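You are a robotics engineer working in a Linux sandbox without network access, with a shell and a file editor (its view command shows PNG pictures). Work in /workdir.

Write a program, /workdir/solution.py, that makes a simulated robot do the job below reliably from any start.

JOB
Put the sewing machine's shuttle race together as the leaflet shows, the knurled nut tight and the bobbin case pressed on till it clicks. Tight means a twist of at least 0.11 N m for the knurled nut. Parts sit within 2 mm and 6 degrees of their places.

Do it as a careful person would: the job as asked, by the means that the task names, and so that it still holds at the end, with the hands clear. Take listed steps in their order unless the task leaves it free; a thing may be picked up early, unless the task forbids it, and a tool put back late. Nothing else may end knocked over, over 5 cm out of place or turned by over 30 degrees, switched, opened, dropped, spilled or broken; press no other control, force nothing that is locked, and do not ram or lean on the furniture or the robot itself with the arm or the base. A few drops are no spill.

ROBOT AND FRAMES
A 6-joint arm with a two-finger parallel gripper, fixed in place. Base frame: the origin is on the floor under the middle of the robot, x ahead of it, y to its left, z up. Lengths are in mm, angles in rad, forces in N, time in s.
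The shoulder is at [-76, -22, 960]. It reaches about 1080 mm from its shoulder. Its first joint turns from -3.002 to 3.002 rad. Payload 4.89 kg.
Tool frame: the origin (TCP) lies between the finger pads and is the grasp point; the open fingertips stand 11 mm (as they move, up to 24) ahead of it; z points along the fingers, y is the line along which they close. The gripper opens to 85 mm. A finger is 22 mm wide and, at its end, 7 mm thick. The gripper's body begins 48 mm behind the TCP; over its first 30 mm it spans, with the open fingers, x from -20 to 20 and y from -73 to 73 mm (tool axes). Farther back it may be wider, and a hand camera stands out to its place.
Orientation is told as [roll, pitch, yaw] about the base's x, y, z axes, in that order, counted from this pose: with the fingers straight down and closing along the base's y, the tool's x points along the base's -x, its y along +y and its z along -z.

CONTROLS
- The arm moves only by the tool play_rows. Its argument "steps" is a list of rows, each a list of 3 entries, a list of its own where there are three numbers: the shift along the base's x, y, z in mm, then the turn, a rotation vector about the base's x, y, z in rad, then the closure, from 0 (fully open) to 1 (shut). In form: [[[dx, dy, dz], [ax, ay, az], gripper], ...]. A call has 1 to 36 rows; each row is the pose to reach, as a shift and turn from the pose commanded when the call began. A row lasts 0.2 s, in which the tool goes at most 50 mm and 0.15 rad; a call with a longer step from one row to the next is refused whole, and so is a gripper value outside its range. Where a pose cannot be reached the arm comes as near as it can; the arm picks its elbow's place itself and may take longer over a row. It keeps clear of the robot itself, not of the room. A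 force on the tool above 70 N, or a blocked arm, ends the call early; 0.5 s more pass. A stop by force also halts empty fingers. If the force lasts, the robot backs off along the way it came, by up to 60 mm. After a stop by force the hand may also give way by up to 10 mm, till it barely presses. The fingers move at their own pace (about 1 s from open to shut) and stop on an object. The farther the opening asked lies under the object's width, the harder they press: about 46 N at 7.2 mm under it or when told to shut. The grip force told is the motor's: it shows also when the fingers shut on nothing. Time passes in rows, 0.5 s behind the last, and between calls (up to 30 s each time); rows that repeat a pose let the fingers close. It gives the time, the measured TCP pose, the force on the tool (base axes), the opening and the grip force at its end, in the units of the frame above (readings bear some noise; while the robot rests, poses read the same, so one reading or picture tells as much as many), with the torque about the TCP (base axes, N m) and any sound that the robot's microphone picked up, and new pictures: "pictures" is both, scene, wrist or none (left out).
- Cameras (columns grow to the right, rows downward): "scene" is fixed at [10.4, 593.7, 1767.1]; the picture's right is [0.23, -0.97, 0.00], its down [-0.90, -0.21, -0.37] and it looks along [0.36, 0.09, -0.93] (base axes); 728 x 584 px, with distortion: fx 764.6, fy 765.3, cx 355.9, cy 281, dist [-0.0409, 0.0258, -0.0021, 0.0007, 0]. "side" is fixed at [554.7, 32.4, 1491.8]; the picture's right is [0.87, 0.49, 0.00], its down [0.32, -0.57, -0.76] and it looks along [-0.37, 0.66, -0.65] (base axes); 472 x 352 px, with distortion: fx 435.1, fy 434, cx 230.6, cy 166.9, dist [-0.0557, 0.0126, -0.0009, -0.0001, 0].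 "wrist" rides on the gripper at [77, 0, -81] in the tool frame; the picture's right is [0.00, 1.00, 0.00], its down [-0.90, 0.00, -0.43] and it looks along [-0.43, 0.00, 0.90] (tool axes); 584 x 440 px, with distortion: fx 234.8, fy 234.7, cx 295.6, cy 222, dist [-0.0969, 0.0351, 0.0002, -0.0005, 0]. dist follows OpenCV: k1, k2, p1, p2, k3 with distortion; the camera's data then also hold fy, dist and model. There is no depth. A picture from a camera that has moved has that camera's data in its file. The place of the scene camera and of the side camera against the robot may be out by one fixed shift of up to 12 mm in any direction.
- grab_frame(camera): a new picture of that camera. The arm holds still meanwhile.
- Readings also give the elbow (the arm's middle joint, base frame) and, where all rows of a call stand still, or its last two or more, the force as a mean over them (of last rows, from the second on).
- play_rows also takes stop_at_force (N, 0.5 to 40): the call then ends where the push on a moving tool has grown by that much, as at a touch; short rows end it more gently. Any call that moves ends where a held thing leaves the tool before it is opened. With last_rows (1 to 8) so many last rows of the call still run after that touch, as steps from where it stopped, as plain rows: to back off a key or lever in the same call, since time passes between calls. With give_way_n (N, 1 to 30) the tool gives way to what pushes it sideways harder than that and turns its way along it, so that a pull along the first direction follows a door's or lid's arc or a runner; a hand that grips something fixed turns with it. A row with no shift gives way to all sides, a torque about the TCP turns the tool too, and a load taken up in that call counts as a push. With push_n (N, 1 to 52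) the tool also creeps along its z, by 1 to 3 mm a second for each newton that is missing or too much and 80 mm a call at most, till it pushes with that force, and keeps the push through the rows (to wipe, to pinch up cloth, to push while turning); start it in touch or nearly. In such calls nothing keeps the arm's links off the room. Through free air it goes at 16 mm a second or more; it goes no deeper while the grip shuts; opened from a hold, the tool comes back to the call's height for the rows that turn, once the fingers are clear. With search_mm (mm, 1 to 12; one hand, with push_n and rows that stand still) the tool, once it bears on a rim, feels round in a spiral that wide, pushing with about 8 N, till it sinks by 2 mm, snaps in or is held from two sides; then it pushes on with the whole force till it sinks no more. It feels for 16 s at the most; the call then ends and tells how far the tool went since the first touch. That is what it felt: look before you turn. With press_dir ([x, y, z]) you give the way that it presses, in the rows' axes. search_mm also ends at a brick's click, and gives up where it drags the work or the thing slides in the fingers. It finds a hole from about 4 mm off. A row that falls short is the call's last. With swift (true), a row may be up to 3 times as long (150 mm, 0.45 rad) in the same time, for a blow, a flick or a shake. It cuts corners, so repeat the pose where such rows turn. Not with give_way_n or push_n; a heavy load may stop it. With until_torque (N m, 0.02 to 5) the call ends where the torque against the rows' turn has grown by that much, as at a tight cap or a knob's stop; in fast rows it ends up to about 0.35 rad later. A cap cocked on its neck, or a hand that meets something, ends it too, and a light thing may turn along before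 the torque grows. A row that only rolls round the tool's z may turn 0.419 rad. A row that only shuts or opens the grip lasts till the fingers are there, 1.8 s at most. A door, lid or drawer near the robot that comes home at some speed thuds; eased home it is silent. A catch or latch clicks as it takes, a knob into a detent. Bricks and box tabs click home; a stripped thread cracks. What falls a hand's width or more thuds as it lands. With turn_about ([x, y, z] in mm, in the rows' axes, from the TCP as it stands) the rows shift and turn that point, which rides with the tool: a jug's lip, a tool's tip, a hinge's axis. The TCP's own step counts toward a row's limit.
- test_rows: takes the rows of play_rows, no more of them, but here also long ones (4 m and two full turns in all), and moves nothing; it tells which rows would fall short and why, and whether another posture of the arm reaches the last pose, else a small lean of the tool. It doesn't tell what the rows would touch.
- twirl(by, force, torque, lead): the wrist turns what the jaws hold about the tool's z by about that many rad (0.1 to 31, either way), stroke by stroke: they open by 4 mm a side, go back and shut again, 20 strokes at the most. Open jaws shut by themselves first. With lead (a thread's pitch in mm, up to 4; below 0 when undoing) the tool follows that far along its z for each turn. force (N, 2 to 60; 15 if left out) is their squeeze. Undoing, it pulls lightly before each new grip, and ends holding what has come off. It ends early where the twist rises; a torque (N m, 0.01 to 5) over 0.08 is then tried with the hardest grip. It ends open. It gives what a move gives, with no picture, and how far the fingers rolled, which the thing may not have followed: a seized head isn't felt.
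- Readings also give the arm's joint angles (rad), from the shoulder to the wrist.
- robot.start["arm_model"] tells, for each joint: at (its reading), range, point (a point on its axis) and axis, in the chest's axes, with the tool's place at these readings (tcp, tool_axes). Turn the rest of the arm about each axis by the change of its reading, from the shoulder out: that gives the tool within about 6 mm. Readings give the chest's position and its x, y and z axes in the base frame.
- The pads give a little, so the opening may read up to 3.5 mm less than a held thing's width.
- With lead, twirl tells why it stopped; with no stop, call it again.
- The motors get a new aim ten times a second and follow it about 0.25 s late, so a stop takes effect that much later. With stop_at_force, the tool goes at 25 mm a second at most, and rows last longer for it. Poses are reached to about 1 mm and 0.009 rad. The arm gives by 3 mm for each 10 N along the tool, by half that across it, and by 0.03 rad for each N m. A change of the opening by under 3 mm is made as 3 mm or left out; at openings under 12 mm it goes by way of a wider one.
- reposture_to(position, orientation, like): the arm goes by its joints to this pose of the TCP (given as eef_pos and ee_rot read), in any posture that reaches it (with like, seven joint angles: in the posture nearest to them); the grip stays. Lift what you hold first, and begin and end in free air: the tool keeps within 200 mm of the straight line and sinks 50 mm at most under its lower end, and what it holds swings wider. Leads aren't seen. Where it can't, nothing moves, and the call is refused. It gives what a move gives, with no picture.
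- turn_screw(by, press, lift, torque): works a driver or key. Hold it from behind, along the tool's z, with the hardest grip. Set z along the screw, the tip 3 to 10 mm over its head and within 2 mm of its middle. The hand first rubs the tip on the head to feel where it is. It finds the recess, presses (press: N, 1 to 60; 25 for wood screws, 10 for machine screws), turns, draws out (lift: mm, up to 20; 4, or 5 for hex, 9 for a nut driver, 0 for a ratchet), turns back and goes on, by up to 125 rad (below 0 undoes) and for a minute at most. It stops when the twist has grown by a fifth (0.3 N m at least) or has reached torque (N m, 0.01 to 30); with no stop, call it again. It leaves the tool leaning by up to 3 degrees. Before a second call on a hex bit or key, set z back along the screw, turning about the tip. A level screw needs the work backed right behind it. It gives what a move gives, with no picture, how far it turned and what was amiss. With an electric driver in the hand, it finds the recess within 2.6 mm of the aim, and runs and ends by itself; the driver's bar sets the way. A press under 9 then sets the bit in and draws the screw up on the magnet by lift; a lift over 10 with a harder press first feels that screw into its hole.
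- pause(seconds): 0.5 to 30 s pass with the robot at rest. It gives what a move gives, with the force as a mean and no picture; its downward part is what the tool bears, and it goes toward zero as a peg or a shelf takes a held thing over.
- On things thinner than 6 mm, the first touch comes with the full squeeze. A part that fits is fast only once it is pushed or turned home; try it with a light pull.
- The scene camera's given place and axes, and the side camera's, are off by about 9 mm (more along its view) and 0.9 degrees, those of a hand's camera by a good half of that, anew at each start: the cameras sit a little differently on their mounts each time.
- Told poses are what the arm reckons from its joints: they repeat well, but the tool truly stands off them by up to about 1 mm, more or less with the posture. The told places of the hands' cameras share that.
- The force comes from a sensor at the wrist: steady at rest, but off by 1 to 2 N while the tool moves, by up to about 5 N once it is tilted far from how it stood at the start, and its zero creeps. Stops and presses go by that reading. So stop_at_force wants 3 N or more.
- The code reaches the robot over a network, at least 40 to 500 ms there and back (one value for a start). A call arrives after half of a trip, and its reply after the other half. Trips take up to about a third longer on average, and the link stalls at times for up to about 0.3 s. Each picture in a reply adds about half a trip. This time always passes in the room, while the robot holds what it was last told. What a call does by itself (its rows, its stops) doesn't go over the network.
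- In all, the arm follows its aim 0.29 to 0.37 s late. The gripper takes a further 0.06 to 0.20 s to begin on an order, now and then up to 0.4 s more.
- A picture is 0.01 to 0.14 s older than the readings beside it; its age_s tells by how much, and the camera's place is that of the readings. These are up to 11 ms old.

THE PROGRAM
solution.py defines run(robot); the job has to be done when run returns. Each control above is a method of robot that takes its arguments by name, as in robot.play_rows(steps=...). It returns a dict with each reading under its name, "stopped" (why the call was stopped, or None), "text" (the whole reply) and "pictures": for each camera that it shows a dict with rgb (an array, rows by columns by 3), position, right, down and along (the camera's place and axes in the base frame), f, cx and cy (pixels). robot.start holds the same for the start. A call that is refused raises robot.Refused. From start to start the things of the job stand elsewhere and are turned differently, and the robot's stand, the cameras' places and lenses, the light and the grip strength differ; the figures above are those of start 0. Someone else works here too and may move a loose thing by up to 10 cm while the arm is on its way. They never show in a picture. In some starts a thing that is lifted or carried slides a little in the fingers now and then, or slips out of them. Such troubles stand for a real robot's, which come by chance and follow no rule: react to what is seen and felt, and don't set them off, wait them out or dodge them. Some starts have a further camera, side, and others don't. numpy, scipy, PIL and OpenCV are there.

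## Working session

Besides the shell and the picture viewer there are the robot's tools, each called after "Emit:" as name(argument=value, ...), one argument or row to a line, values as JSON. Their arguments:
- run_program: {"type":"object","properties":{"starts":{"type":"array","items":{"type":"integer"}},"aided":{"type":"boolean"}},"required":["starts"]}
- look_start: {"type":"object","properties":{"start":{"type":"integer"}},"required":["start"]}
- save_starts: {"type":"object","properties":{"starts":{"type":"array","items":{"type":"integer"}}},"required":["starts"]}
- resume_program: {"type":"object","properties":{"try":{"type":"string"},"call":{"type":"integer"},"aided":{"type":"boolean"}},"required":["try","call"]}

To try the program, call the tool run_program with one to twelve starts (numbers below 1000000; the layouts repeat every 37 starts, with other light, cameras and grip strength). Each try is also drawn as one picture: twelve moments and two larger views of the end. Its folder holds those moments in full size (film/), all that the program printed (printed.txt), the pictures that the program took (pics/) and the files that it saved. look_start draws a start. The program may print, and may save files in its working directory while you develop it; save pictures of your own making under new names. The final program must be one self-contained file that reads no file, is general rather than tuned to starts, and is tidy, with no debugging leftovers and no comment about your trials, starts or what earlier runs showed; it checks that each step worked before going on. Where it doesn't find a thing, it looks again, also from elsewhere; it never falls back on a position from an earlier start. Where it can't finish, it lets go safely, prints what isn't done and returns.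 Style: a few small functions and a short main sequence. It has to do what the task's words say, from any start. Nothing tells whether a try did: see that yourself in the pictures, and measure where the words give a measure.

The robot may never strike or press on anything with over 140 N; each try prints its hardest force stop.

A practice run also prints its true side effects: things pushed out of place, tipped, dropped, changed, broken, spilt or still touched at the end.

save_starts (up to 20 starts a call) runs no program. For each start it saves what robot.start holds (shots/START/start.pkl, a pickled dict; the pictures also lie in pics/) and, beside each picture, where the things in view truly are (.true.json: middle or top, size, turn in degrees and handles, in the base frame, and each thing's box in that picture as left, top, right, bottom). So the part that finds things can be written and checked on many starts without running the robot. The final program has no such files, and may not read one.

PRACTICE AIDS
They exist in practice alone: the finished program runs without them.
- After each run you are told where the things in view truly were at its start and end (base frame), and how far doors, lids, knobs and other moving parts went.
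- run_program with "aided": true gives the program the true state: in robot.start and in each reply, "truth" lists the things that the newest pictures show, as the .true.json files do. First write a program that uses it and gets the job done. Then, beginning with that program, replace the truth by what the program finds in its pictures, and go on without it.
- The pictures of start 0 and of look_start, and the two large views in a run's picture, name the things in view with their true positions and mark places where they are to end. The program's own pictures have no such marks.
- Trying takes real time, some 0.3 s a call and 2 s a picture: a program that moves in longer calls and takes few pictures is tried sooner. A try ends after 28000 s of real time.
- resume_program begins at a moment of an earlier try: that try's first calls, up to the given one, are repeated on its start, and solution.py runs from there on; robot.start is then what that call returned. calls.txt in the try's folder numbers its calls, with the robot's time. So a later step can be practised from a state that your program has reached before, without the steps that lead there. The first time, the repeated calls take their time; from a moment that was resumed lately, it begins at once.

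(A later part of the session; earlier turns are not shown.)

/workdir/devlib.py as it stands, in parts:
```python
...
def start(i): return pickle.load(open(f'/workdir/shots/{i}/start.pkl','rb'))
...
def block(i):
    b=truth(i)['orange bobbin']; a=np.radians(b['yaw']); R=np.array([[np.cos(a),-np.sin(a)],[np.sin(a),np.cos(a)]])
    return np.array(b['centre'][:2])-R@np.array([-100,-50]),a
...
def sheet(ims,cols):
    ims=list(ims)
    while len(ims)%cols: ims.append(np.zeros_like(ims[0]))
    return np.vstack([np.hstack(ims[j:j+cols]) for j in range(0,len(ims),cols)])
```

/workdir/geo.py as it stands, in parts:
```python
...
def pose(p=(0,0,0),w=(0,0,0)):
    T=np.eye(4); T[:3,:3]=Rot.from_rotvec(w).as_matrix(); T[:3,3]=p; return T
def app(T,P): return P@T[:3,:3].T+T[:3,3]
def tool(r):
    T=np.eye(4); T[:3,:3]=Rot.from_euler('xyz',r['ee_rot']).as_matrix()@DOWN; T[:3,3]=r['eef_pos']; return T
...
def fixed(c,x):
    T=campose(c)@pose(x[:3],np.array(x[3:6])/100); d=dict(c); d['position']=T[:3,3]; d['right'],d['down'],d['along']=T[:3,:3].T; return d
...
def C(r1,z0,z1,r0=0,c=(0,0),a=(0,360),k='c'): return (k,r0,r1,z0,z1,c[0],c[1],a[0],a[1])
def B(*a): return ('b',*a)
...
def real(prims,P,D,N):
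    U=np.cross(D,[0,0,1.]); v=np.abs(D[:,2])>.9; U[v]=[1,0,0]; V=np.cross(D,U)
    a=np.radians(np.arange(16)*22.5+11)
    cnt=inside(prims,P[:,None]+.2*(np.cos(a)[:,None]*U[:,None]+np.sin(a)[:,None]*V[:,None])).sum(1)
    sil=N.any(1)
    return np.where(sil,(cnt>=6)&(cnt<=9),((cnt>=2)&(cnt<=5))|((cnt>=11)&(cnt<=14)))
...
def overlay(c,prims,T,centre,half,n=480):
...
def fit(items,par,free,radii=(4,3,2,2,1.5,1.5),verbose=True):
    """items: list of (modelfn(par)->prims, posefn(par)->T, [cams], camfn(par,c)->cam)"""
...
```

View /workdir/v/a.png

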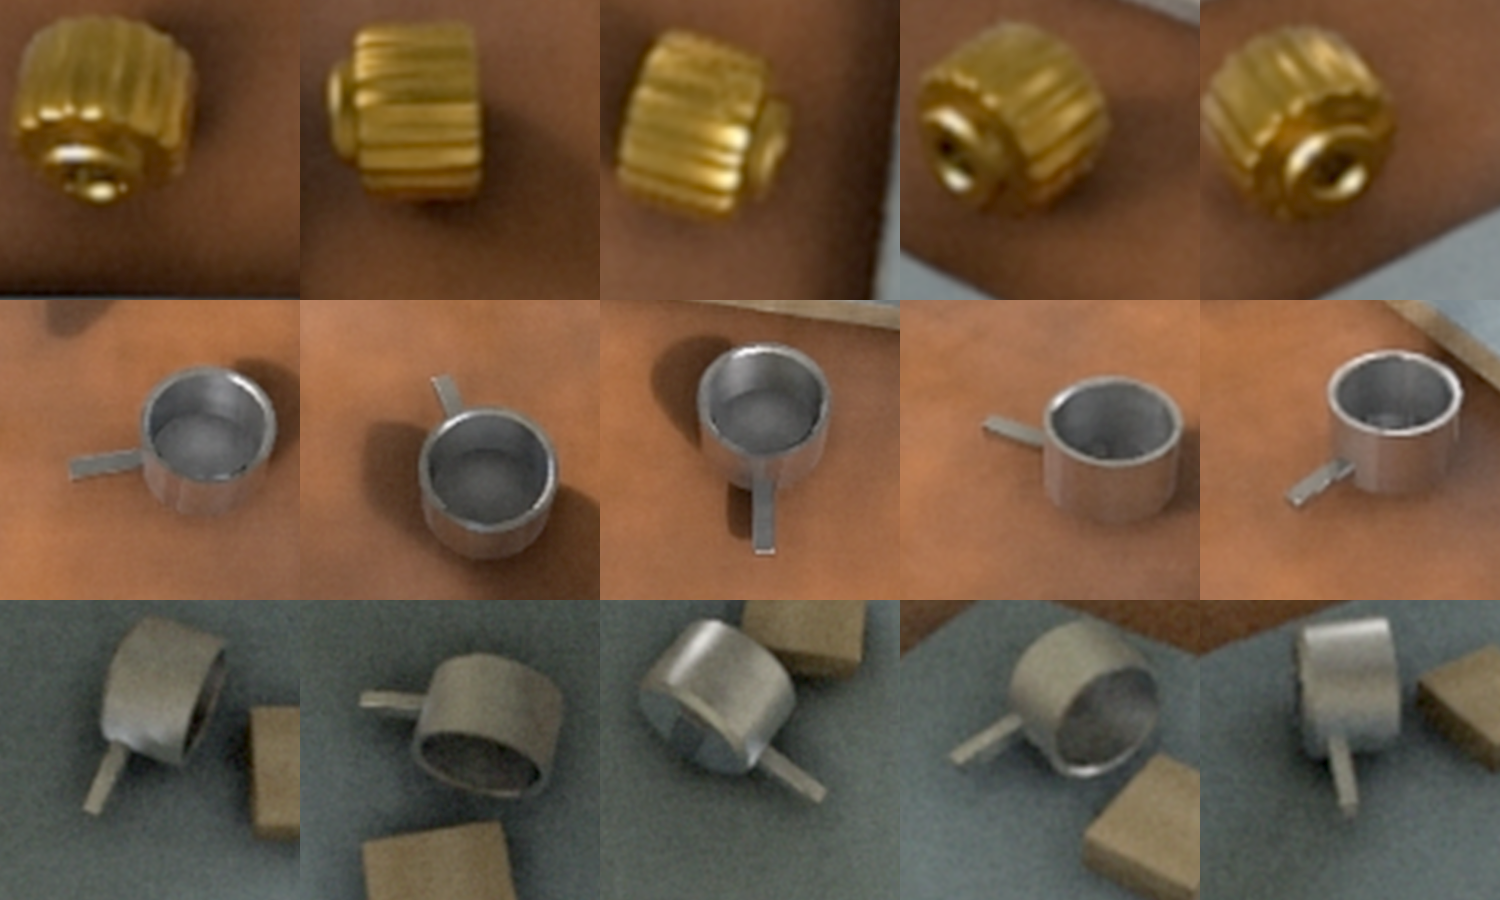

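View /workdir/v/b.png

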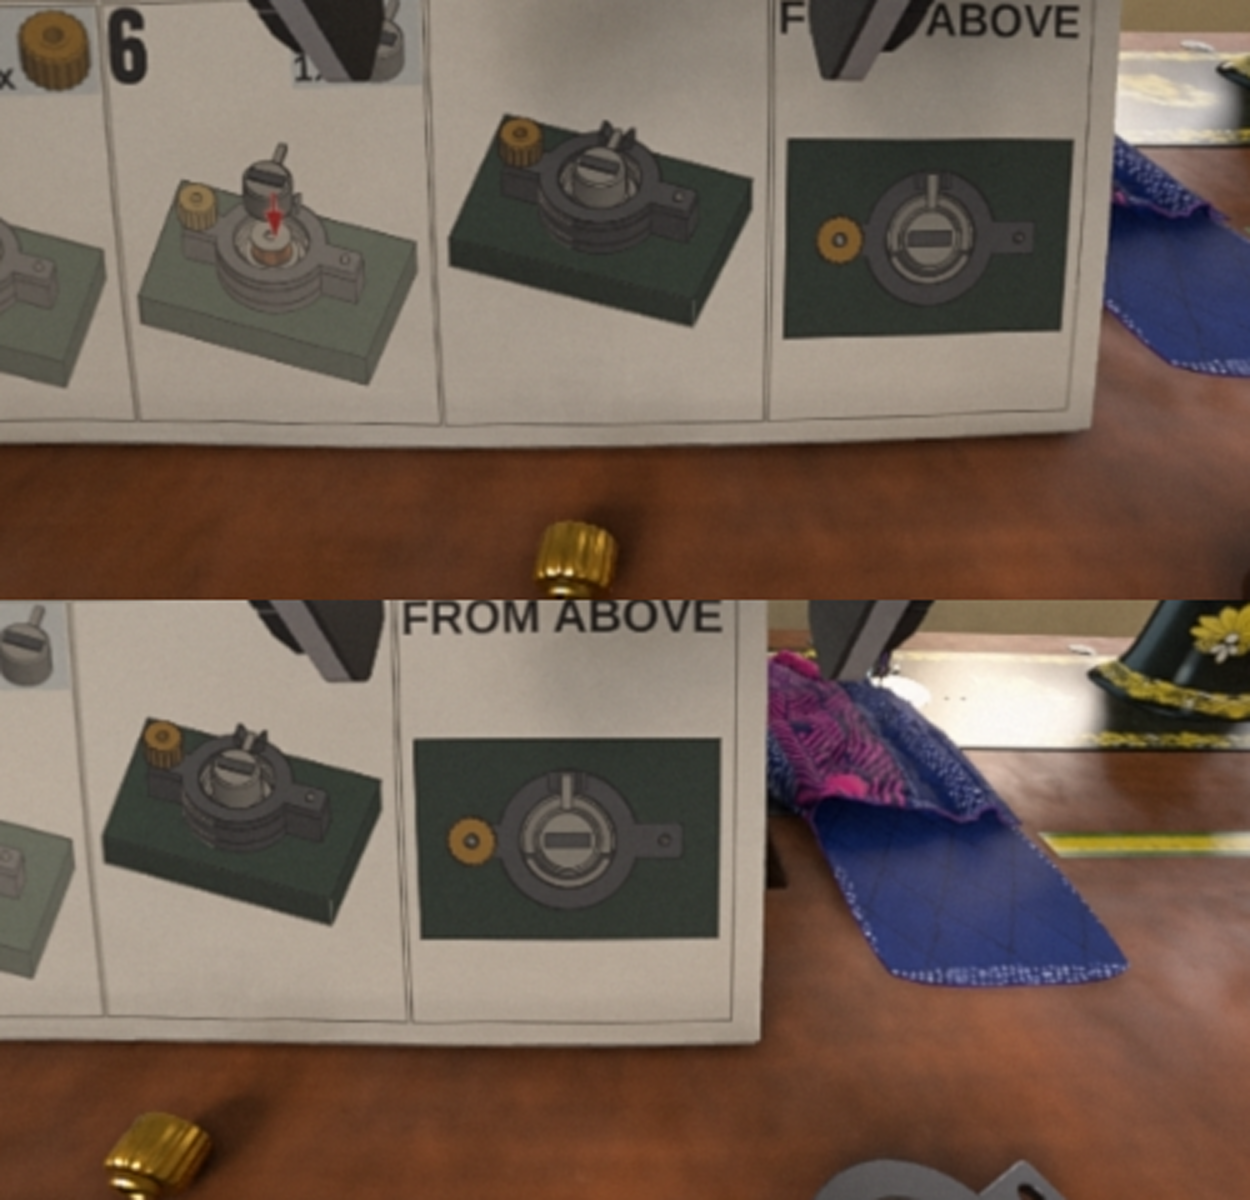

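View /workdir/v/c.png

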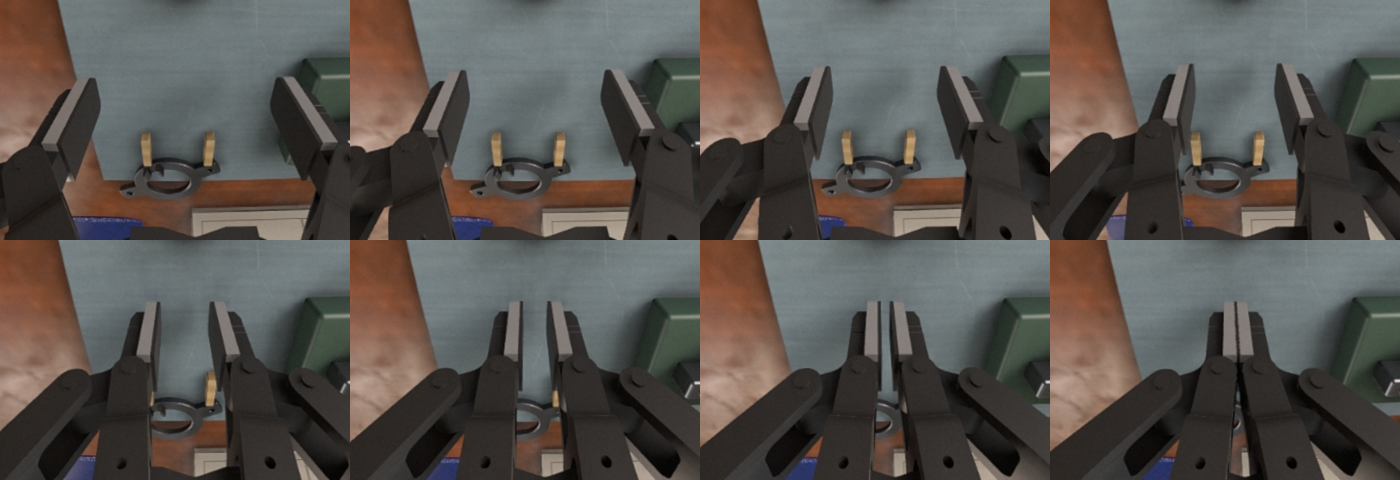

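```bash
cd /workdir; cat > g4.py <<'E'
from geo import *
import sys
RUNS={3:'runs/003_start3',12:'runs/004_start12',2:'runs/004_start2',17:'runs/004_start17'}
from devlib import block
def race(q): return [B(-60,60,-40,40,0,q['hb']),C(q['ro'],q['hb'],q['ht']),B(-q['el'],q['el'],-q['ew'],q['ew'],q['hb'],q['ht']),
  C(q['ri'],q['hf'],q['ht']+1e-3,k='h'),C(q['ri']+.01,q['hf'],q['hd'],r0=q['d0'],a=(270-q['da'],270+q['da'])),C(q['sr'],q['ht'],q['hs'],c=(-38,0)),C(q['pr'],q['ht'],q['hp'],c=(38,0))]
def board(q): return [B(-200,200,-110,90,-9,0),B(q['a0'],q['a1'],q['a2'],q['a3'],0,q['ah']),B(q['b0'],q['b1'],q['b2'],q['b3'],0,q['bh']),B(q['e0'],q['e1'],q['e2'],q['e3'],0,q['eh']),B(q['f0'],q['f1'],q['e2'],q['e3'],0,q['eh'])]
def tip(w): return 24-(w-10)**2/420
def pads(w):
    def f(q):
        t=q['tz']-57.15*(1-np.sqrt(1-((w/2-q['ty'])/57.15)**2))
        return [B(-q['pw'],q['pw'],w/2+q['pi'],w/2+q['po'],t-q['pl'],t),B(-q['pw'],q['pw'],-w/2-q['po'],-w/2-q['pi'],t-q['pl'],t)]
    return f
par=dict(hb=16,ro=28,ht=34,el=44,ew=6.8,ri=21.3,hf=25,d0=15.3,hd=32.5,da=66,sr=2.6,hs=48.5,pr=1.4,hp=43.2,
 a0=-135,a1=-115,a2=23,a3=47,ah=11,b0=-170,b1=-150,b2=-67,b3=-43,bh=11,e0=108,e1=115,e2=20,e3=50,eh=9,f0=155,f1=162,
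 tz=24,ty=5,pw=11,pi=0,po=6.5,pl=37.5)
items=[];fitems=[];bitems=[];own=[];LOG={}
for s,d in RUNS.items():
    L=LOG[s]=pickle.load(open(d+'/log.pkl','rb')); o,a=block(s)
    par.update({f'x{s}':o[0],f'y{s}':o[1],f'z{s}':767,f'a{s}_':np.degrees(a)}); par.update({f'c{i}_{s}':0 for i in range(6)})
    pf=lambda q,s=s:pose((q[f'x{s}'],q[f'y{s}'],q[f'z{s}']),(0,0,np.radians(q[f'a{s}_'])))
    cf=lambda q,c,s=s:fixed(c,[q[f'c{i}_{s}'] for i in range(6)])
    cams=[r['pictures']['wrist'] for r in L if r.get('tag')=='block']
    items.append((race,pf,cams,cf)); own.append([f'x{s}',f'y{s}',f'z{s}',f'a{s}_']+[f'c{i}_{s}' for i in range(6)])
    bitems.append((board,pf,cams+[r['pictures']['wrist'] for r in L if r.get('tag')=='scan'],cf))
    fitems.append([(pads(r['width']),lambda q,r=r:tool(r),[r['pictures']['wrist']],cf) for r in L if r.get('tag') in('block','finger')])
if __name__=='__main__':
    for it,o in zip(items,own):
        fit([it],par,o[:4],radii=(10,8,6),verbose=False); fit([it],par,o,radii=(6,5,4,3,2,1.5))
    fit(items,par,sum(own,[])+'hb ro ht el ew ri hf d0 hd da sr hs pr hp'.split(),radii=(2,1.5))
    fit(sum(fitems,[]),par,'tz ty pw pi po pl'.split(),radii=(4,3,2,1.5))
    fit(bitems,par,'a0 a1 a2 a3 ah b0 b1 b2 b3 bh e0 e1 e2 e3 eh f0 f1'.split(),radii=(8,6,4,3,2,1.5))
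    pickle.dump(par,open('par4.pkl','wb'))
    ims=[]
    for f in (fitems[0][0],fitems[1][7],fitems[1][9],fitems[3][0]):
        T=f[1](par); ims.append(overlay(f[3](par,f[2][0]),f[0](par),T,app(T,np.array([0,0,0.])),55,360))
    b=bitems[2]
    for c,p in ((5,(-125,35,5)),(5,(-160,-55,5)),(7,(135,35,5)),(6,(135,35,5))):
        T=b[1](par); ims.append(overlay(b[3](par,b[2][c]),board(par),T,app(T,np.array(p,float)),40,360))
    cv2.imwrite('v/a.png',sheet(ims,4))
E
time python3 g4.py
```

```text
med res 0.257 {'x3': 484.24, 'y3': 725.21, 'z3': 767.31, 'a3_': -45.01, 'c0_3': -0.88, 'c1_3': 2.18, 'c2_3': -3.72, 'c3_3': 0.12, 'c4_3': -0.32, 'c5_3': -0.56}
med res 0.134 {'x12': 412.62, 'y12': 655.94, 'z12': 758.9, 'a12_': -35.91, 'c0_12': -7.2, 'c1_12': 8.66, 'c2_12': 6.97, 'c3_12': 8.55, 'c4_12': 5.29, 'c5_12': -6.22}
med res 0.155 {'x2': 591.02, 'y2': 617.48, 'z2': 775.38, 'a2_': -49.54, 'c0_2': 4.09, 'c1_2': -1.5, 'c2_2': -7.7, 'c3_2': -3.6, 'c4_2': -2.86, 'c5_2': 6.02}
med res 0.194 {'x17': 485.6, 'y17': 653.25, 'z17': 762.67, 'a17_': -45.41, 'c0_17': 1.19, 'c1_17': 7.89, 'c2_17': 1.31, 'c3_17': 7.22, 'c4_17': -0.52, 'c5_17': -0.8}
med res 0.189 {'x3': 484.25, 'y3': 725.23, 'z3': 767.57, 'a3_': -44.96, 'c0_3': -0.9, 'c1_3': 1.96, 'c2_3': -3.63, 'c3_3': 0.0, 'c4_3': -0.3, 'c5_3': -0.6, 'x12': 412.65, 'y12': 655.98, 'z12': 758.59, 'a12_': -36.81, 'c0_12': -5.99, 'c1_12': 8.5, 'c2_12': 7.25, 'c3_12': 8.69, 'c4_12': 4.31, 'c5_12': -5.11, 'x2': 591.07, 'y2': 617.46, 'z2': 775.87, 'a2_': -49.62, 'c0_2': 3.95, 'c1_2': -1.57, 'c2_2': -7.91, 'c3_2': -3.71, 'c4_2': -2.74, 'c5_2': 6.09, 'x17': 485.63, 'y17': 653.36, 'z17': 762.95, 'a17_': -44.51, 'c0_17': -0.25, 'c1_17': 8.22, 'c2_17': 1.64, 'c3_17': 7.46, 'c4_17': 0.6, 'c5_17': -1.9, 'hb': 15.79, 'ro': 28.01, 'ht': 33.57, 'el':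 43.97, 'ew': 6.83, 'ri': 21.31, 'hf': 24.73, 'd0': 15.42, 'hd': 32.45, 'da': 66.1, 'sr': 2.62, 'hs': 48.32, 'pr': 1.33, 'hp': 42.9}
med res 0.061 {'tz': 22.67, 'ty': 6.0, 'pw': 11.5, 'pi': -0.09, 'po': 5.78, 'pl': 36.83}
med res 0.113 {'a0': -135.74, 'a1': -116.25, 'a2': 26.21, 'a3': 50.21, 'ah': 4.77, 'b0': -170.51, 'b1': -149.71, 'b2': -66.59, 'b3': -41.24, 'bh': 6.36, 'e0': 108.56, 'e1': 115.17, 'e2': 24.52, 'e3': 53.94, 'eh': 5.86, 'f0': 155.29, 'f1': 160.49}
real	0m43.098s
user	0m57.113s
sys	0m0.693s
```

View /workdir/v/a.png

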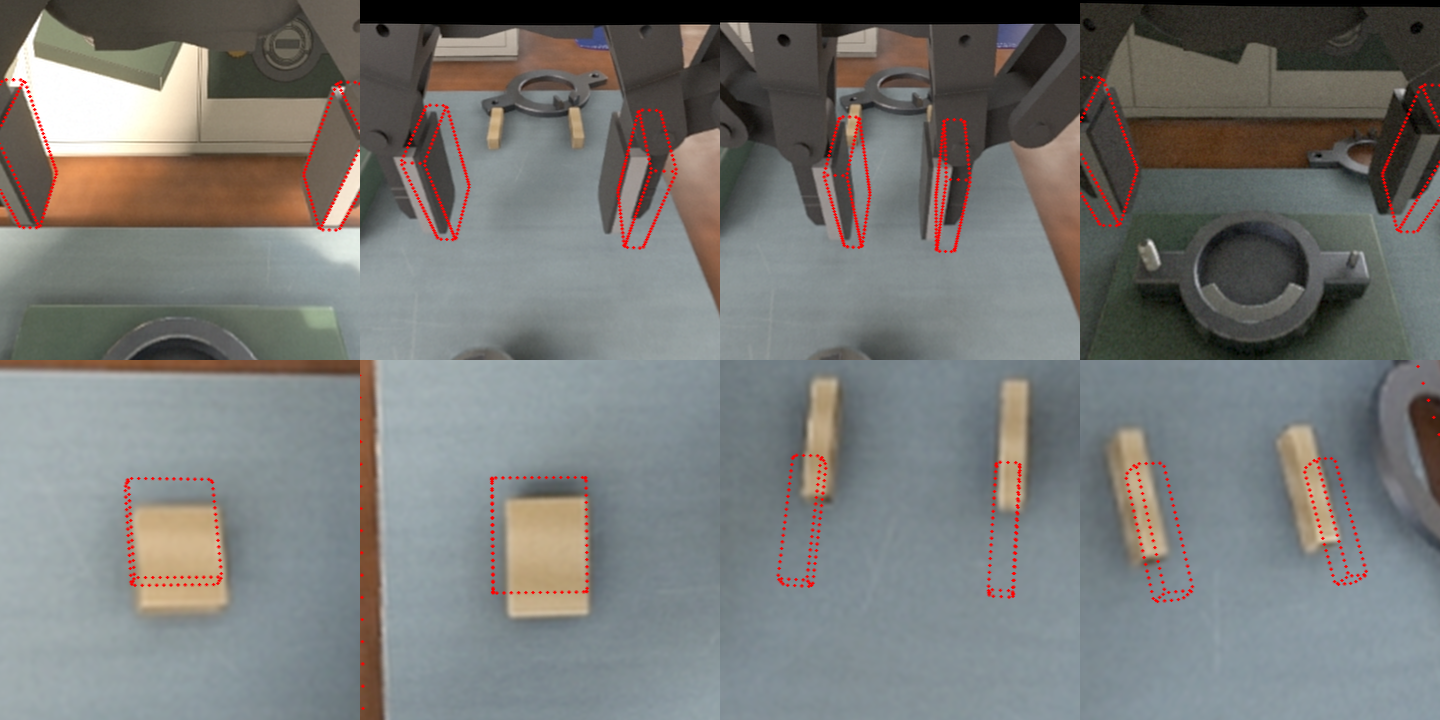

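```bash
cd /workdir; head -c 900 runs/004_start12/calls.txt; echo; tail -n 3 runs/004_start12/calls.txt | cut -c1-400; ls runs/004_start12/film; python3 - <<'E'
import pickle,numpy as np
for i in range(0,40,3):
    s=pickle.load(open(f'shots/{i}/start.pkl','rb')); m=s['arm_model']; P=np.array(m['point']); 
    w=s['pictures']['wrist']
    print(i,np.round(np.linalg.norm(np.diff(np.vstack([P,m['tcp']]),axis=0),axis=1)),s['chest position'],np.round(s['joint angles'],2),w['dist'][:2],w['cx'],w['cy'], s['pictures']['scene']['along'][2])
print(m['range'])
E
```

```text
1 2.7 s play_rows
2 5.6 s play_rows
3 8.1 s play_rows
4 10.5 s play_rows
5 12.1 s play_rows
6 14.3 s play_rows
7 15.8 s play_rows
8 17.4 s play_rows
9 20.6 s play_rows
10 22.0 s play_rows
11 23.6 s play_rows
12 28.9 s play_rows
13 30.3 s play_rows
14 31.9 s play_rows
15 36.1 s play_rows
16 37.6 s play_rows
17 39.2 s play_rows
18 42.2 s play_rows
19 43.6 s play_rows
20 45.3 s play_rows
21 47.7 s play_rows
22 49.3 s play_rows
23 51.1 s play_rows
24 54.3 s play_rows
25 56.0 s play_rows
26 57.8 s play_rows
27 63.2 s play_rows
28 64.6 s play_rows
29 66.2 s play_rows
30 70.5 s play_rows
31 71.9 s play_rows
32 73.5 s play_rows
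33 76.6 s play_rows
34 78.0 s play_rows
35 80.6 s play_rows
36 82.6 s play_rows
37 84.6 s play_rows
38 86.7 s play_rows
39 89.1 s play_rows
40 90.9 s play_rows
41 92.3 s play_rows
42 93.7 s play_rows
43 96.5 s play_rows
44 98.0 s pause
45 99.4 s play_rows
46 100.8 s play_
86 164.6 s pause
87 166.0 s play_rows
88 168.0 s play_rows
00_0s.png
01_8s.png
02_29s.png
03_42s.png
04_54s.png
05_77s.png
06_89s.png
07_108s.png
08_120s.png
09_135s.png
10_158s.png
11_168s.png
0 [138.   0. 445. 392. 127. 141. 142.] [-0.0, -0.2, 959.9] [1.73 0.18 0.   1.51 1.69 1.57 1.73] [-0.0969  0.0351] 295.6 222.0 -0.9277
3 [138.   0. 445. 392. 127. 141. 142.] [0.1, 0.0, 960.0] [ 1.01 -0.02  0.    1.87  1.85  1.57  1.01] [-0.0969  0.0351] 295.6 222.0 -0.9674
6 [138.   0. 445. 392. 127. 141. 142.] [0.0, 0.1, 959.9] [1.18 0.18 0.   1.45 1.62 1.57 1.18] [-0.0969  0.0351] 295.6 222.0 -0.9292
9 [138.   0. 445. 392. 127. 141. 142.] [0.1, -0.0, 960.1] [0.82 0.03 0.   1.87 1.91 1.57 0.82] [-0.0969  0.0351] 295.6 222.0 -0.9673
12 [138.   0. 445. 392. 127. 142. 142.] [-0.1, -0.1, 959.9] [1.27 0.11 0.   1.66 1.78 1.57 1.27] [-0.0969  0.0351] 295.6 222.0 -0.9639
15 [138.   0. 445. 392. 127. 141. 142.] [-0.0, 0.0, 960.0] [ 0.48 -0.16  0.    1.79  1.63  1.57  0.48] [-0.0969  0.0351] 295.6 222.0 -0.9268
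18 [138.   0. 445. 392. 127. 141. 142.] [-0.1, 0.2, 959.9] [0.1  0.18 0.   1.44 1.62 1.57 0.1 ] [-0.0969  0.0351] 295.6 222.0 -0.9976
21 [138.   0. 445. 392. 127. 141. 142.] [0.0, -0.0, 960.0] [ 0.65 -0.22  0.    1.91  1.69  1.57  0.65] [-0.0969  0.0351] 295.6 222.0 -0.9471
24 [138.   0. 445. 392. 127. 142. 142.] [-0.1, -0.1, 960.0] [ 0.93 -0.15  0.    1.85  1.7   1.57  0.93] [-0.0969  0.0351] 295.6 222.0 -0.9695
27 [138.   0. 445. 392. 127. 141. 142.] [0.1, 0.1, 960.0] [1.59 0.14 0.   1.73 1.87 1.57 1.59] [-0.0969  0.0351] 295.6 222.0 -0.9801
30 [138.   0. 445. 392. 127. 141. 142.] [-0.0, 0.0, 960.1] [1.7  0.04 0.   1.64 1.68 1.57 1.7 ] [-0.0969  0.0351] 295.6 222.0 -0.9755
33 [138.   0. 445. 392. 127. 141. 142.] [0.1, -0.2, 959.9] [0.32 0.12 0.   1.55 1.67 1.57 0.32] [-0.0969  0.0351] 295.6 222.0 -0.9479
36 [138.   0. 445. 392. 127. 141. 142.] [0.0, -0.1, 960.0] [0.37 0.19 0.   1.49 1.68 1.57 0.37] [-0.0969  0.0351] 295.6 222.0 -0.9794
39 [138.   0. 445. 392. 127. 141. 142.] [0.1, 0.1, 960.0] [-0.24  0.03  0.    1.87  1.9   1.57 -0.24] [-0.0969  0.0351] 295.6 222.0 -0.8946
[[-2.96706, 2.96706], [-1.65806, 1.95477], [0.0, 0.0], [0.03491, 2.86234], [-1.15192, 4.76475], [-2.96706, 2.96706], [-3.05433, 3.05433]]
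```

```bash
cd /workdir; mkdir -p src; cat > src/a_shapes.py <<'E'
"""Puts the shuttle race together: hook, bobbin, ring, nut and case, in the leaflet's order.

Things are found by matching the edges of their shapes to the pictures. Poses are 4 x 4
matrices in the base frame (mm). The race's own frame has its origin on the work board
under the race's middle, x from the stud to the pin and y toward the leaflet.
"""
from itertools import product

import cv2
import numpy as np
from numpy.linalg import inv, norm
from scipy import fft
from scipy.optimize import least_squares
from scipy.spatial.transform import Rotation

X, Y, Z = np.eye(3)
DEG = np.pi / 180


# ---------------------------------------------------------------- poses and shapes

def pose(at=(0, 0, 0), turn=(0, 0, 0)):
    frame = np.eye(4)
    frame[:3, :3] = Rotation.from_rotvec(turn).as_matrix()
    frame[:3, 3] = at
    return frame


def apply(frame, points):
    """Points carried by one pose, or by each pose of a stack."""
    moved = np.asarray(points, float) @ np.swapaxes(frame[..., :3, :3], -1, -2)
    return moved + (frame[:, None, :3, 3] if frame.ndim == 3 else frame[:3, 3])


def turn_of(frame):
    return Rotation.from_matrix(frame[..., :3, :3]).as_rotvec()


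def unit(vectors):
    return vectors / (norm(vectors, axis=-1, keepdims=True) + 1e-12)


def line(start, end, facing=(0, 0, 0)):
    """Edge samples: rows of point, direction and, on an outline of a round wall, its normal."""
    count = int(np.clip(norm(end - start) / 1.5, 1, 40))
    return [[start + (end - start) * (i + 0.5) / count, unit(end - start), facing]
            for i in range(count)]


class Box:
    def __init__(self, x, y, z):
        self.spans = np.array([sorted(x), sorted(y), sorted(z)], float)

    def distance(self, x, y, z):
        gaps = [np.abs(v - span.mean()) - np.ptp(span) / 2 for v, span in zip((x, y, z), self.spans)]
        return np.maximum(np.maximum(gaps[0], gaps[1]), gaps[2])

    def edges(self):
        corners = np.array(list(product(*self.spans)))
        return [sample for a, b in product(corners, corners)
                if (a != b).sum() == 1 and (b >= a).all() for sample in line(a, b)]


class Round:
    """An upright cylinder or cone; with a bore a tube, of which an arc (degrees) may be kept."""

    def __init__(self, radius, z, at=(0, 0), top=None, bore=0, arc=(0, 360)):
        self.radii, self.z, self.at = (radius, top or radius), z, np.array([*at, 0.0])
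        self.bore, self.arc = bore, np.radians(arc)

    def distance(self, x, y, z):
        x, y = x - self.at[0], y - self.at[1]
        r, (low, high) = np.sqrt(x * x + y * y), self.z
        wall = self.radii[0] + (self.radii[1] - self.radii[0]) * np.clip((z - low) / (high - low), 0, 1)
        gap = np.maximum(r - wall, np.maximum(low - z, z - high))
        if self.bore:
            gap = np.maximum(gap, self.bore - r)
        if np.ptp(self.arc) < 6:
            aside = np.abs((np.arctan2(y, x) - self.arc.mean() + np.pi) % (2 * np.pi) - np.pi)
            gap = np.maximum(gap, r * (aside - np.ptp(self.arc) / 2))
        return gap

    def spokes(self, count):
        angles = self.arc[0] + np.ptp(self.arc) * (np.arange(count) + 0.5) / count
        return [np.cos(a) * X + np.sin(a) * Y for a in angles]

    def edges(self):
        rims = [*zip(self.radii, self.z), (self.bore, self.z[1]), (self.bore, self.z[0])]
        found = [[self.at + r * out + z * Z, np.cross(Z, out), 0 * Z] for r, z in rims if r
                 for out in self.spokes(max(8, int(np.ptp(self.arc) * r / 1.5)))]
        if self.radii[0] == self.radii[1]:
            for out in self.spokes(round(np.ptp(self.arc) / (10 * DEG))):
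                found += line(*[self.at + r * out + z * Z for r, z in rims[:2]], out)
        if np.ptp(self.arc) < 6:
            for a in self.arc:
                ends = [self.at + r * (np.cos(a) * X + np.sin(a) * Y) + z * Z for r, z in rims]
                for i in range(4):
                    found += line(ends[i - 1], ends[i])
        return found


class Shape:
    """Solids less holes, with samples of the edges that remain on the outside."""

    def __init__(self, solids, holes=()):
        self.solids, self.holes = solids, holes
        rows = np.array([row for piece in (*solids, *holes) for row in piece.edges()], float)
        points, ways, facing = rows.transpose(1, 0, 2)
        across = unit(np.cross(ways, (0.01, 0.02, 1)))
        probes = [points + 0.2 * (np.cos(a) * across + np.sin(a) * np.cross(ways, across))
                  for a in (np.arange(16) + 0.5) * np.pi / 8]
        buried = (self.distance(np.array(probes)) < 0).sum(0)
        flat = np.abs(buried - 8) < 2
        keep = np.where(facing.any(1), flat, ~flat & (buried > 1) & (buried < 15))
        self.points, self.ways, self.facing = points[keep], ways[keep], facing[keep]
        self.radius = norm(self.points[:, :2], axis=1).max()
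        self.middle = (self.points[:, 2].min() + self.points[:, 2].max()) / 2 * Z

    def distance(self, points):
        """About how far points lie outside of the shape (below 0: inside)."""
        xyz = np.moveaxis(points, -1, 0).astype(np.float32, order="C")
        gap = np.minimum.reduce([solid.distance(*xyz) for solid in self.solids])
        for hole in self.holes:
            gap = np.maximum(gap, 0.3 - np.maximum(hole.distance(*xyz), -9) - 0.3)
        return gap
E
```

```text
(no output)
```

```bash
cd /workdir; sed -i 's/gap = np.maximum(gap, 0.3 - np.maximum(hole.distance(\*xyz), -9) - 0.3)/gap = np.maximum(gap, -hole.distance(*xyz))/' src/a_shapes.py
cat > src/b_models.py <<'E'


RACE = Shape([
    Box((-60, 60), (-40, 40), (0, 16)), Round(28, (16, 25)), Round(28, (25, 33.8), bore=21.3),
    Box((-44, -26), (-6.8, 6.8), (16, 33.8)), Box((26, 44), (-6.8, 6.8), (16, 33.8)),
    Round(21.4, (25, 32.6), bore=15.4, arc=(204, 336)),
    Round(2.6, (33.8, 48.5), (-38, 0)), Round(1.4, (33.8, 43.2), (38, 0))])
BOARD = Shape([Box((-200, 200), (-110, 90), (-9, 0))])
BENCH = Shape(RACE.solids[:5] + BOARD.solids)


def pads(width):
    tip = 24 - (width - 10) ** 2 / 420
    return Shape([Box((-11, 11), (side * width / 2, side * (width / 2 + 6.3)), (tip - 37.5, tip))
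                  for side in (-1, 1)])
E
cat > src/c_vision.py <<'E'


# ---------------------------------------------------------------- vision

def grain(image):
    """Edge directions as doubled angles: about 1 in size on a clear edge, 0 on plain ground."""
    slope = cv2.Scharr(image, -1, 1, 0) + 1j * cv2.Scharr(image, -1, 0, 1)
    power = (np.abs(slope) ** 2).sum(2)
    floor = 8 * np.median(power[power > 0]) + 3000 if power.any() else 1
    return ((slope ** 2).sum(2) / (power + floor)).astype(np.complex64)


class View:
    """One picture, its camera's pose, and the (shape, pose) pairs that may hide things in it."""

    def __init__(self, picture, mount=np.eye(4), screens=()):
        axes = np.transpose([picture[key] for key in ("right", "down", "along")])
        self.told = pose(picture["position"], turn_of(axes))
        self.pose, self.screens, self.lens = self.told @ mount, list(screens), picture
        self.image = cv2.GaussianBlur(16 * np.sqrt(picture["rgb"].astype(np.float32) + 8), (0, 0), 0.6)
        self.grain = grain(self.image)
        self.noise = 3 + 2 * np.median(norm(self.image[:, 1:] - self.image[:, :-1], axis=2))

    @property
    def eye(self):
        return self.pose[:3, 3]

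    def project(self, points):
        local = (points - self.eye) @ self.pose[:3, :3]
        depth = np.maximum(local[..., 2], 0.4 * norm(local, axis=-1))
        x, y = local[..., 0] / depth, local[..., 1] / depth
        (k1, k2, p1, p2, k3), lens, r2 = self.lens["dist"], self.lens, x * x + y * y
        bulge = 1 + r2 * (k1 + r2 * (k2 + r2 * k3))
        u = x * bulge + 2 * p1 * x * y + p2 * (r2 + 2 * x * x)
        v = y * bulge + 2 * p2 * x * y + p1 * (r2 + 2 * y * y)
        return np.stack([lens["f"] * u + lens["cx"], lens["fy"] * v + lens["cy"]], -1)

    def sample(self, pixels):
        return cv2.remap(self.image, pixels.astype(np.float32), None, cv2.INTER_CUBIC,
                         borderMode=cv2.BORDER_REPLICATE)

    def edges(self, shape, frame, screened=True):
        """The shape's edge samples that can be seen: points and directions in its own frame."""
        rays = unit(apply(inv(frame), self.eye) - shape.points)
        pick = np.flatnonzero(np.abs((rays * shape.facing).sum(1)) < np.sin(5 * DEG))
        steps = np.geomspace(2.7, 42 if not screened else 120, 14 if not screened else 45) - 2
        paths = shape.points[pick, None] + steps[:, None] * rays[pick, None]
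        free = shape.distance(paths).min(1) > -0.15
        for other, place in self.screens if screened else ():
            free[free] = other.distance(apply(inv(place) @ frame, paths[free])).min(1) > -0.5
        pixels = self.project(apply(frame, shape.points[pick]))
        free &= ((pixels > 5) & (pixels < np.array(self.image.shape[1::-1]) - 6)).all(1)
        return shape.points[pick[free]], shape.ways[pick[free]]

    def match(self, shape, frame, reach):
        """Pairs each visible sample with an edge in the picture, at most reach pixels across."""
        points, ways = self.edges(shape, frame)
        if not len(points):
            return points, np.zeros((0, 2)), np.zeros((0, 2)), np.zeros(0)
        pixels = self.project(apply(frame, points))
        along = unit(self.project(apply(frame, points + 0.3 * ways)) - pixels)
        across, steps = along[:, ::-1] * (-1, 1), np.arange(-reach - 0.75, reach + 0.8, 0.25)
        profile = np.mean([self.sample((pixels + k * along)[:, None] + steps[:, None] * across[:, None])
                           for k in (-1.2, 0, 1.2)], 0)
        slope, steps = norm(profile[:, 4:] - profile[:, :-4], axis=2), steps[3:-3]
        before, peak, after = slope[:, :-2], slope[:, 1:-1], slope[:, 2:]
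        merit = (peak >= before) * (peak > after) * np.sqrt(peak) * np.exp(-(steps / reach) ** 2)
        best = np.arange(len(points)), merit.argmax(1)
        bend = np.minimum(before[best] + after[best] - 2 * peak[best], -1e-6)
        offset = steps[best[1]] + np.clip((before[best] - after[best]) / bend / 8, -0.25, 0.25)
        weight = (merit[best] > 0) * peak[best] ** 2 / (peak[best] ** 2 + self.noise ** 2)
        return points, pixels + offset[:, None] * across, across, weight

    def misfit(self, frame, matched):
        points, pixels, across, weight = matched
        return weight * ((self.project(apply(frame, points)) - pixels) * across).sum(1)


def sweep(shape, view, frames, half, step):
    """Slides the shape, in each of the poses, up to half mm aside; gives the best, first."""
    centre = np.mean([apply(frame, shape.middle) for frame in frames], 0)
    size = fft.next_fast_len(int(2 * (half + 1.2 * shape.radius + 8) / step))
    ticks = np.arange(size) - size // 2
    ground = centre + step * np.stack([*np.meshgrid(ticks, ticks), np.zeros((size, size))], -1)
    field = fft.fft2(grain(view.sample(view.project(ground))))
    field *= np.exp(-14 * (fft.fftfreq(size) ** 2 + fft.fftfreq(size)[:, None] ** 2)).astype(np.float32)
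    near = np.abs(ticks) * step <= half

    def flatten(points):
        rays = points - view.eye
        flat = (view.eye + rays * (centre[2] - view.eye[2]) / rays[:, 2:] - centre) / step
        return flat[:, 0] + 1j * flat[:, 1]

    found = []
    for frame in frames:
        points, ways = view.edges(shape, frame, screened=False)
        spots = flatten(apply(frame, points))
        along = (flatten(apply(frame, points + ways)) - spots) * step
        stamp = np.zeros((size, size), np.complex64)
        cells = np.round(spots.imag).astype(int) % size, np.round(spots.real).astype(int) % size
        np.add.at(stamp, cells, -along ** 2 / (np.abs(along) + 1e-6))
        stamp /= np.maximum(np.abs(stamp) / 1.5, 1)
        score = fft.ifft2(field * fft.fft2(stamp).conj()).real[np.ix_(near, near)]
        row, column = np.unravel_index(score.argmax(), score.shape)
        shift = step * np.array([ticks[near][column], ticks[near][row], 0])
        found.append((score.max() / np.sqrt(np.abs(stamp).sum() + 1), pose(shift) @ frame))
    return sorted(found, key=lambda hit: -hit[0])


def refine(shape, frame, views, reaches=(4, 3, 2, 1.5), slack=(9, 9, 9, 0.3, 0.3, 0.3)):
    """Fits a pose to the pictures. Slack is how far it may stray: shifts, then turns (base axes)."""
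    middle, change = apply(frame, shape.middle), np.zeros(6)

    def placed(v):
        return pose(middle + v[:3] * slack[:3], v[3:] * slack[3:]) @ pose(-middle) @ frame

    for reach in reaches:
        matches = [view.match(shape, placed(change), reach) for view in views]

        def errors(v):
            moved = placed(v)
            return np.concatenate([view.misfit(moved, m) for view, m in zip(views, matches)])

        change = settle(errors, change, reach)
    return placed(change)


def settle(errors, start, reach):
    """Robust Gauss-Newton steps on pixel errors, with a unit prior on every unknown."""
    values = start.copy()
    for _ in range(3):
        now = errors(values)
        slopes = np.array([(errors(values + 1e-3 * axis) - now) / 1e-3 for axis in np.eye(len(values))])
        weighted = slopes / (1 + (now / (0.3 * reach)) ** 2)
        values -= np.linalg.solve(weighted @ slopes.T + np.eye(len(values)), weighted @ now + values)
    return values
E
cat > build.py <<'E'
import glob,sys
s=''.join(open(f).read() for f in sorted(glob.glob('/workdir/src/[a-y]_*.py')))
open('/workdir/core.py','w').write(s)
if len(sys.argv)>1:
    open('/workdir/solution.py','w').write(s+''.join(open('/workdir/'+f).read() for f in sys.argv[1:] if f!='clean'))
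E
python3 build.py; cat > t1.py <<'E'
from core import *
import devlib, time
def find_bench(picture):
    v=View(picture); hits=[]
    for z in range(680,861,30):
        ax=v.pose[:3,2]; c=v.eye+ax*(z-v.eye[2])/ax[2]
        face=np.arctan2(c[1],c[0])-np.pi/2
        hits+=sweep(BENCH,v,[pose(c,(face+a*DEG)*Z) for a in range(-75,76,3)],300,3.5)[:1]
    hits.sort(key=lambda h:-h[0])
    return hits[0][0],refine(BENCH,hits[0][1],[v],(8,6,4,3,2),(20,20,20,.001,.001,.1))
for i in range(37):
    t=time.time(); s,T=find_bench(devlib.start(i)['pictures']['scene']); o,a=devlib.block(i)
    print(i,round(s,1),np.round(T[:3,3]-[*o,767]),np.round((turn_of(T)[2]-a)/DEG,1),round(time.time()-t,1),end=' | ')
E
python3 t1.py
```

```text
0 14.1 [ 8. 12.  7.] 0.3 2.0 | 1 13.6 [7. 3. 4.] -0.1 2.0 | 2 12.8 [13. -4.  4.] -0.2 1.9 | 3 13.6 [-3. -0. 22.] -0.2 1.9 | 4 12.6 [-6.  2. 12.] -0.2 1.8 | 5 13.6 [-11.   9.  -1.] 0.3 1.7 | 6 14.5 [17. 20. -1.] 0.0 1.8 | 7 13.6 [-14. -14.   7.] -0.6 1.8 | 8 14.6 [ 8.  5. -3.] 0.5 1.9 | 9 13.5 [ 7. 32.  7.] 0.4 1.8 | 10 12.3 [ 9. -9.  7.] -0.4 1.8 | 11 12.8 [  5. -20. -10.] -0.3 1.8 | 12 12.7 [-6. -2. 10.] 0.4 1.7 | 13 14.5 [18.  7. -0.] 0.2 1.8 | 14 13.8 [-9. 14.  0.] -0.2 1.8 | 15 15.0 [-16.   1.  -4.] 0.2 1.7 | 16 12.5 [12. -9. -5.] -0.4 1.8 | 17 15.6 [-15.   8.  -1.] 0.2 1.7 | 18 12.2 [-11. -15.   6.] -0.0 2.0 | 19 13.2 [ 4. 12. -3.] -0.2 1.8 | 20 14.1 [-17.  14.  -7.] 0.4 1.7 | 21 14.5 [ 8. 11.  7.] -0.0 1.8 | 22 13.6 [ 9. 20.  2.] 0.7 1.9 | 23 12.7 [-4. 22. -7.] -0.0 1.9 | 24 11.1 [17. -2. 10.] -0.2 1.7 | 25 15.0 [12. 10. -9.] 0.2 1.7 | 26 13.2 [ 6.  2. 18.] 0.2 1.8 | 27 13.0 [-0.  8.  4.] -0.6 1.7 | 28 14.3 [ 5.  1. -1.] -0.1 1.8 | 29 13.0 [-5.  2.  6.] 0.5 1.8 | 30 13.1 [ 8. -5. 18.] -0.2 1.9 | 31 12.1 [ 4.  1. 18.] 0.6 1.8 | 32 13.4 [  0. -30.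  15.] 0.4 2.0 | 33 15.2 [-9. -5.  3.] 0.5 1.8 | 34 13.7 [ -7. -14.  10.] 0.7 2.0 | 35 13.7 [-9.  6.  9.] 0.1 1.8 | 36 13.3 [21. 14. -4.] 0.0 2.0 | 
```

```bash
cd /workdir; cat >> src/c_vision.py <<'E'


def calibrate(race, sights):
    """The race's pose and the hand camera's true place on its mount.

    Sights are (view, tool pose, opening); the finger pads in them tie the camera to the tool.
    """
    def unpack(v):
        return (race @ pose(20 * v[:3], 0.05 * v[3] * Z), pose(6 * v[4:7], 0.01 * v[7:]))

    def targets(v):
        place, mount = unpack(v)
        for view, tool, width in sights:
            view.pose = view.told @ mount
            yield from ((view, RACE, place), (view, fingers[width], tool))

    def errors(v):
        return np.concatenate([view.misfit(frame, m) for (view, _, frame), m in zip(targets(v), matches)])

    fingers = {width: pads(width) for _, _, width in sights}
    values, matches = np.zeros(10), []
    for view, shape, frame in targets(values):
        guess = sweep(shape, view, [frame], 22, 1)[0][1]
        guess = refine(shape, guess, [view], (5, 4, 3, 2), (9, 9, 9, 0.02, 0.02, 0.02))
        matches.append(view.match(shape, guess, 2))
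    for reach in (40, 10, 4, 3, 2, 1.5):
        values = settle(errors, values, reach)
        if reach < 10:
            matches = [view.match(shape, frame, reach) for view, shape, frame in targets(values)]
    errors(values)
    return unpack(values)
E
python3 build.py; cat > t2.py <<'E'
from core import *
import devlib, time, pickle, geo
RUNS={3:'runs/003_start3',12:'runs/004_start12',2:'runs/004_start2',17:'runs/004_start17'}
out={}
for s,d in RUNS.items():
    L=pickle.load(open(d+'/log.pkl','rb')); o,a=devlib.block(s); T=pose([*o,767],a*Z)
    t=time.time()
    S=[(View(r['pictures']['wrist']),geo.tool(r),r['width']) for r in L if r.get('tag')=='block']
    race,mount=calibrate(T,S); out[s]=race,mount
    print(s,np.round(race[:3,3],2),np.round(turn_of(race)[2]/DEG,2),np.round(mount[:3,3],2),np.round(turn_of(mount)/DEG,2),round(time.time()-t,1))
    for v,tool,w in S:
        g=refine(RACE,race,[v],(2,1.5),(3,3,.01,.001,.001,.01)); p=refine(pads(w),tool,[v],(2,1.5),(3,3,3,.001,.001,.001))
        print('   ',np.round((inv(race)@g)[:2,3],2),np.round((inv(tool)@p)[:3,3],2))
pickle.dump(out,open('cal.pkl','wb'))
E
python3 t2.py
```

```text
3 [484.29 725.22 766.79] -45.6 [-0.77  2.69 -3.02] [ 0.41 -0.32  0.21] 1.4
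    [-0.17  0.03] [-0.31  0.27  0.17]
    [0.16 0.01] [-0.26  0.34  0.16]
    [-0.01  0.03] [-0.22  0.18  0.3 ]
    [-0.02 -0.13] [ 0.34 -0.21  0.19]
    [-0.05  0.01] [-0.19  0.03  0.22]
    [0.15 0.11] [0.18 0.05 0.16]
12 [412.91 654.52 767.86] -45.4 [-3.3  -2.67  3.09] [ 0.35 -0.52  0.59] 1.2
    [0.13 0.24] [-0.47  0.33 -0.06]
    [-0.31  0.05] [ 0.18 -0.21 -0.33]
    [ 0.07 -0.03] [0.73 0.16 0.06]
    [ 0.14 -0.38] [-0.41  0.19 -0.11]
    [-0.02 -0.4 ] [ 0.48  0.11 -0.04]
2 [591.46 618.78 767.96] -44.93 [  3.1    2.33 -10.87] [ 0.83  0.22 -0.18] 1.1
    [ 0.03 -0.01] [-0.61  0.21  0.74]
    [-0.19 -0.03] [-0.07 -0.27  0.65]
    [-0.04 -0.03] [ 0.58  0.32 -0.25]
    [ 0.23 -0.25] [ 0.08 -0.16  0.7 ]
    [0.04 0.17] [-0.37  0.3   0.7 ]
17 [484.84 654.8  768.26] -45.41 [ 0.63 -2.92 -6.2 ] [ 0.69 -0.33  0.36] 1.2
    [0.22 0.02] [-0.29  0.07  0.26]
    [-0.17  0.05] [ 0.54 -0.06 -0.42]
    [-0.06 -0.03] [0.19 0.21 0.18]
    [ 0.19 -0.24] [-0.23 -0.04  0.56]
    [-0.02  0.08] [0.2  0.24 0.06]
```

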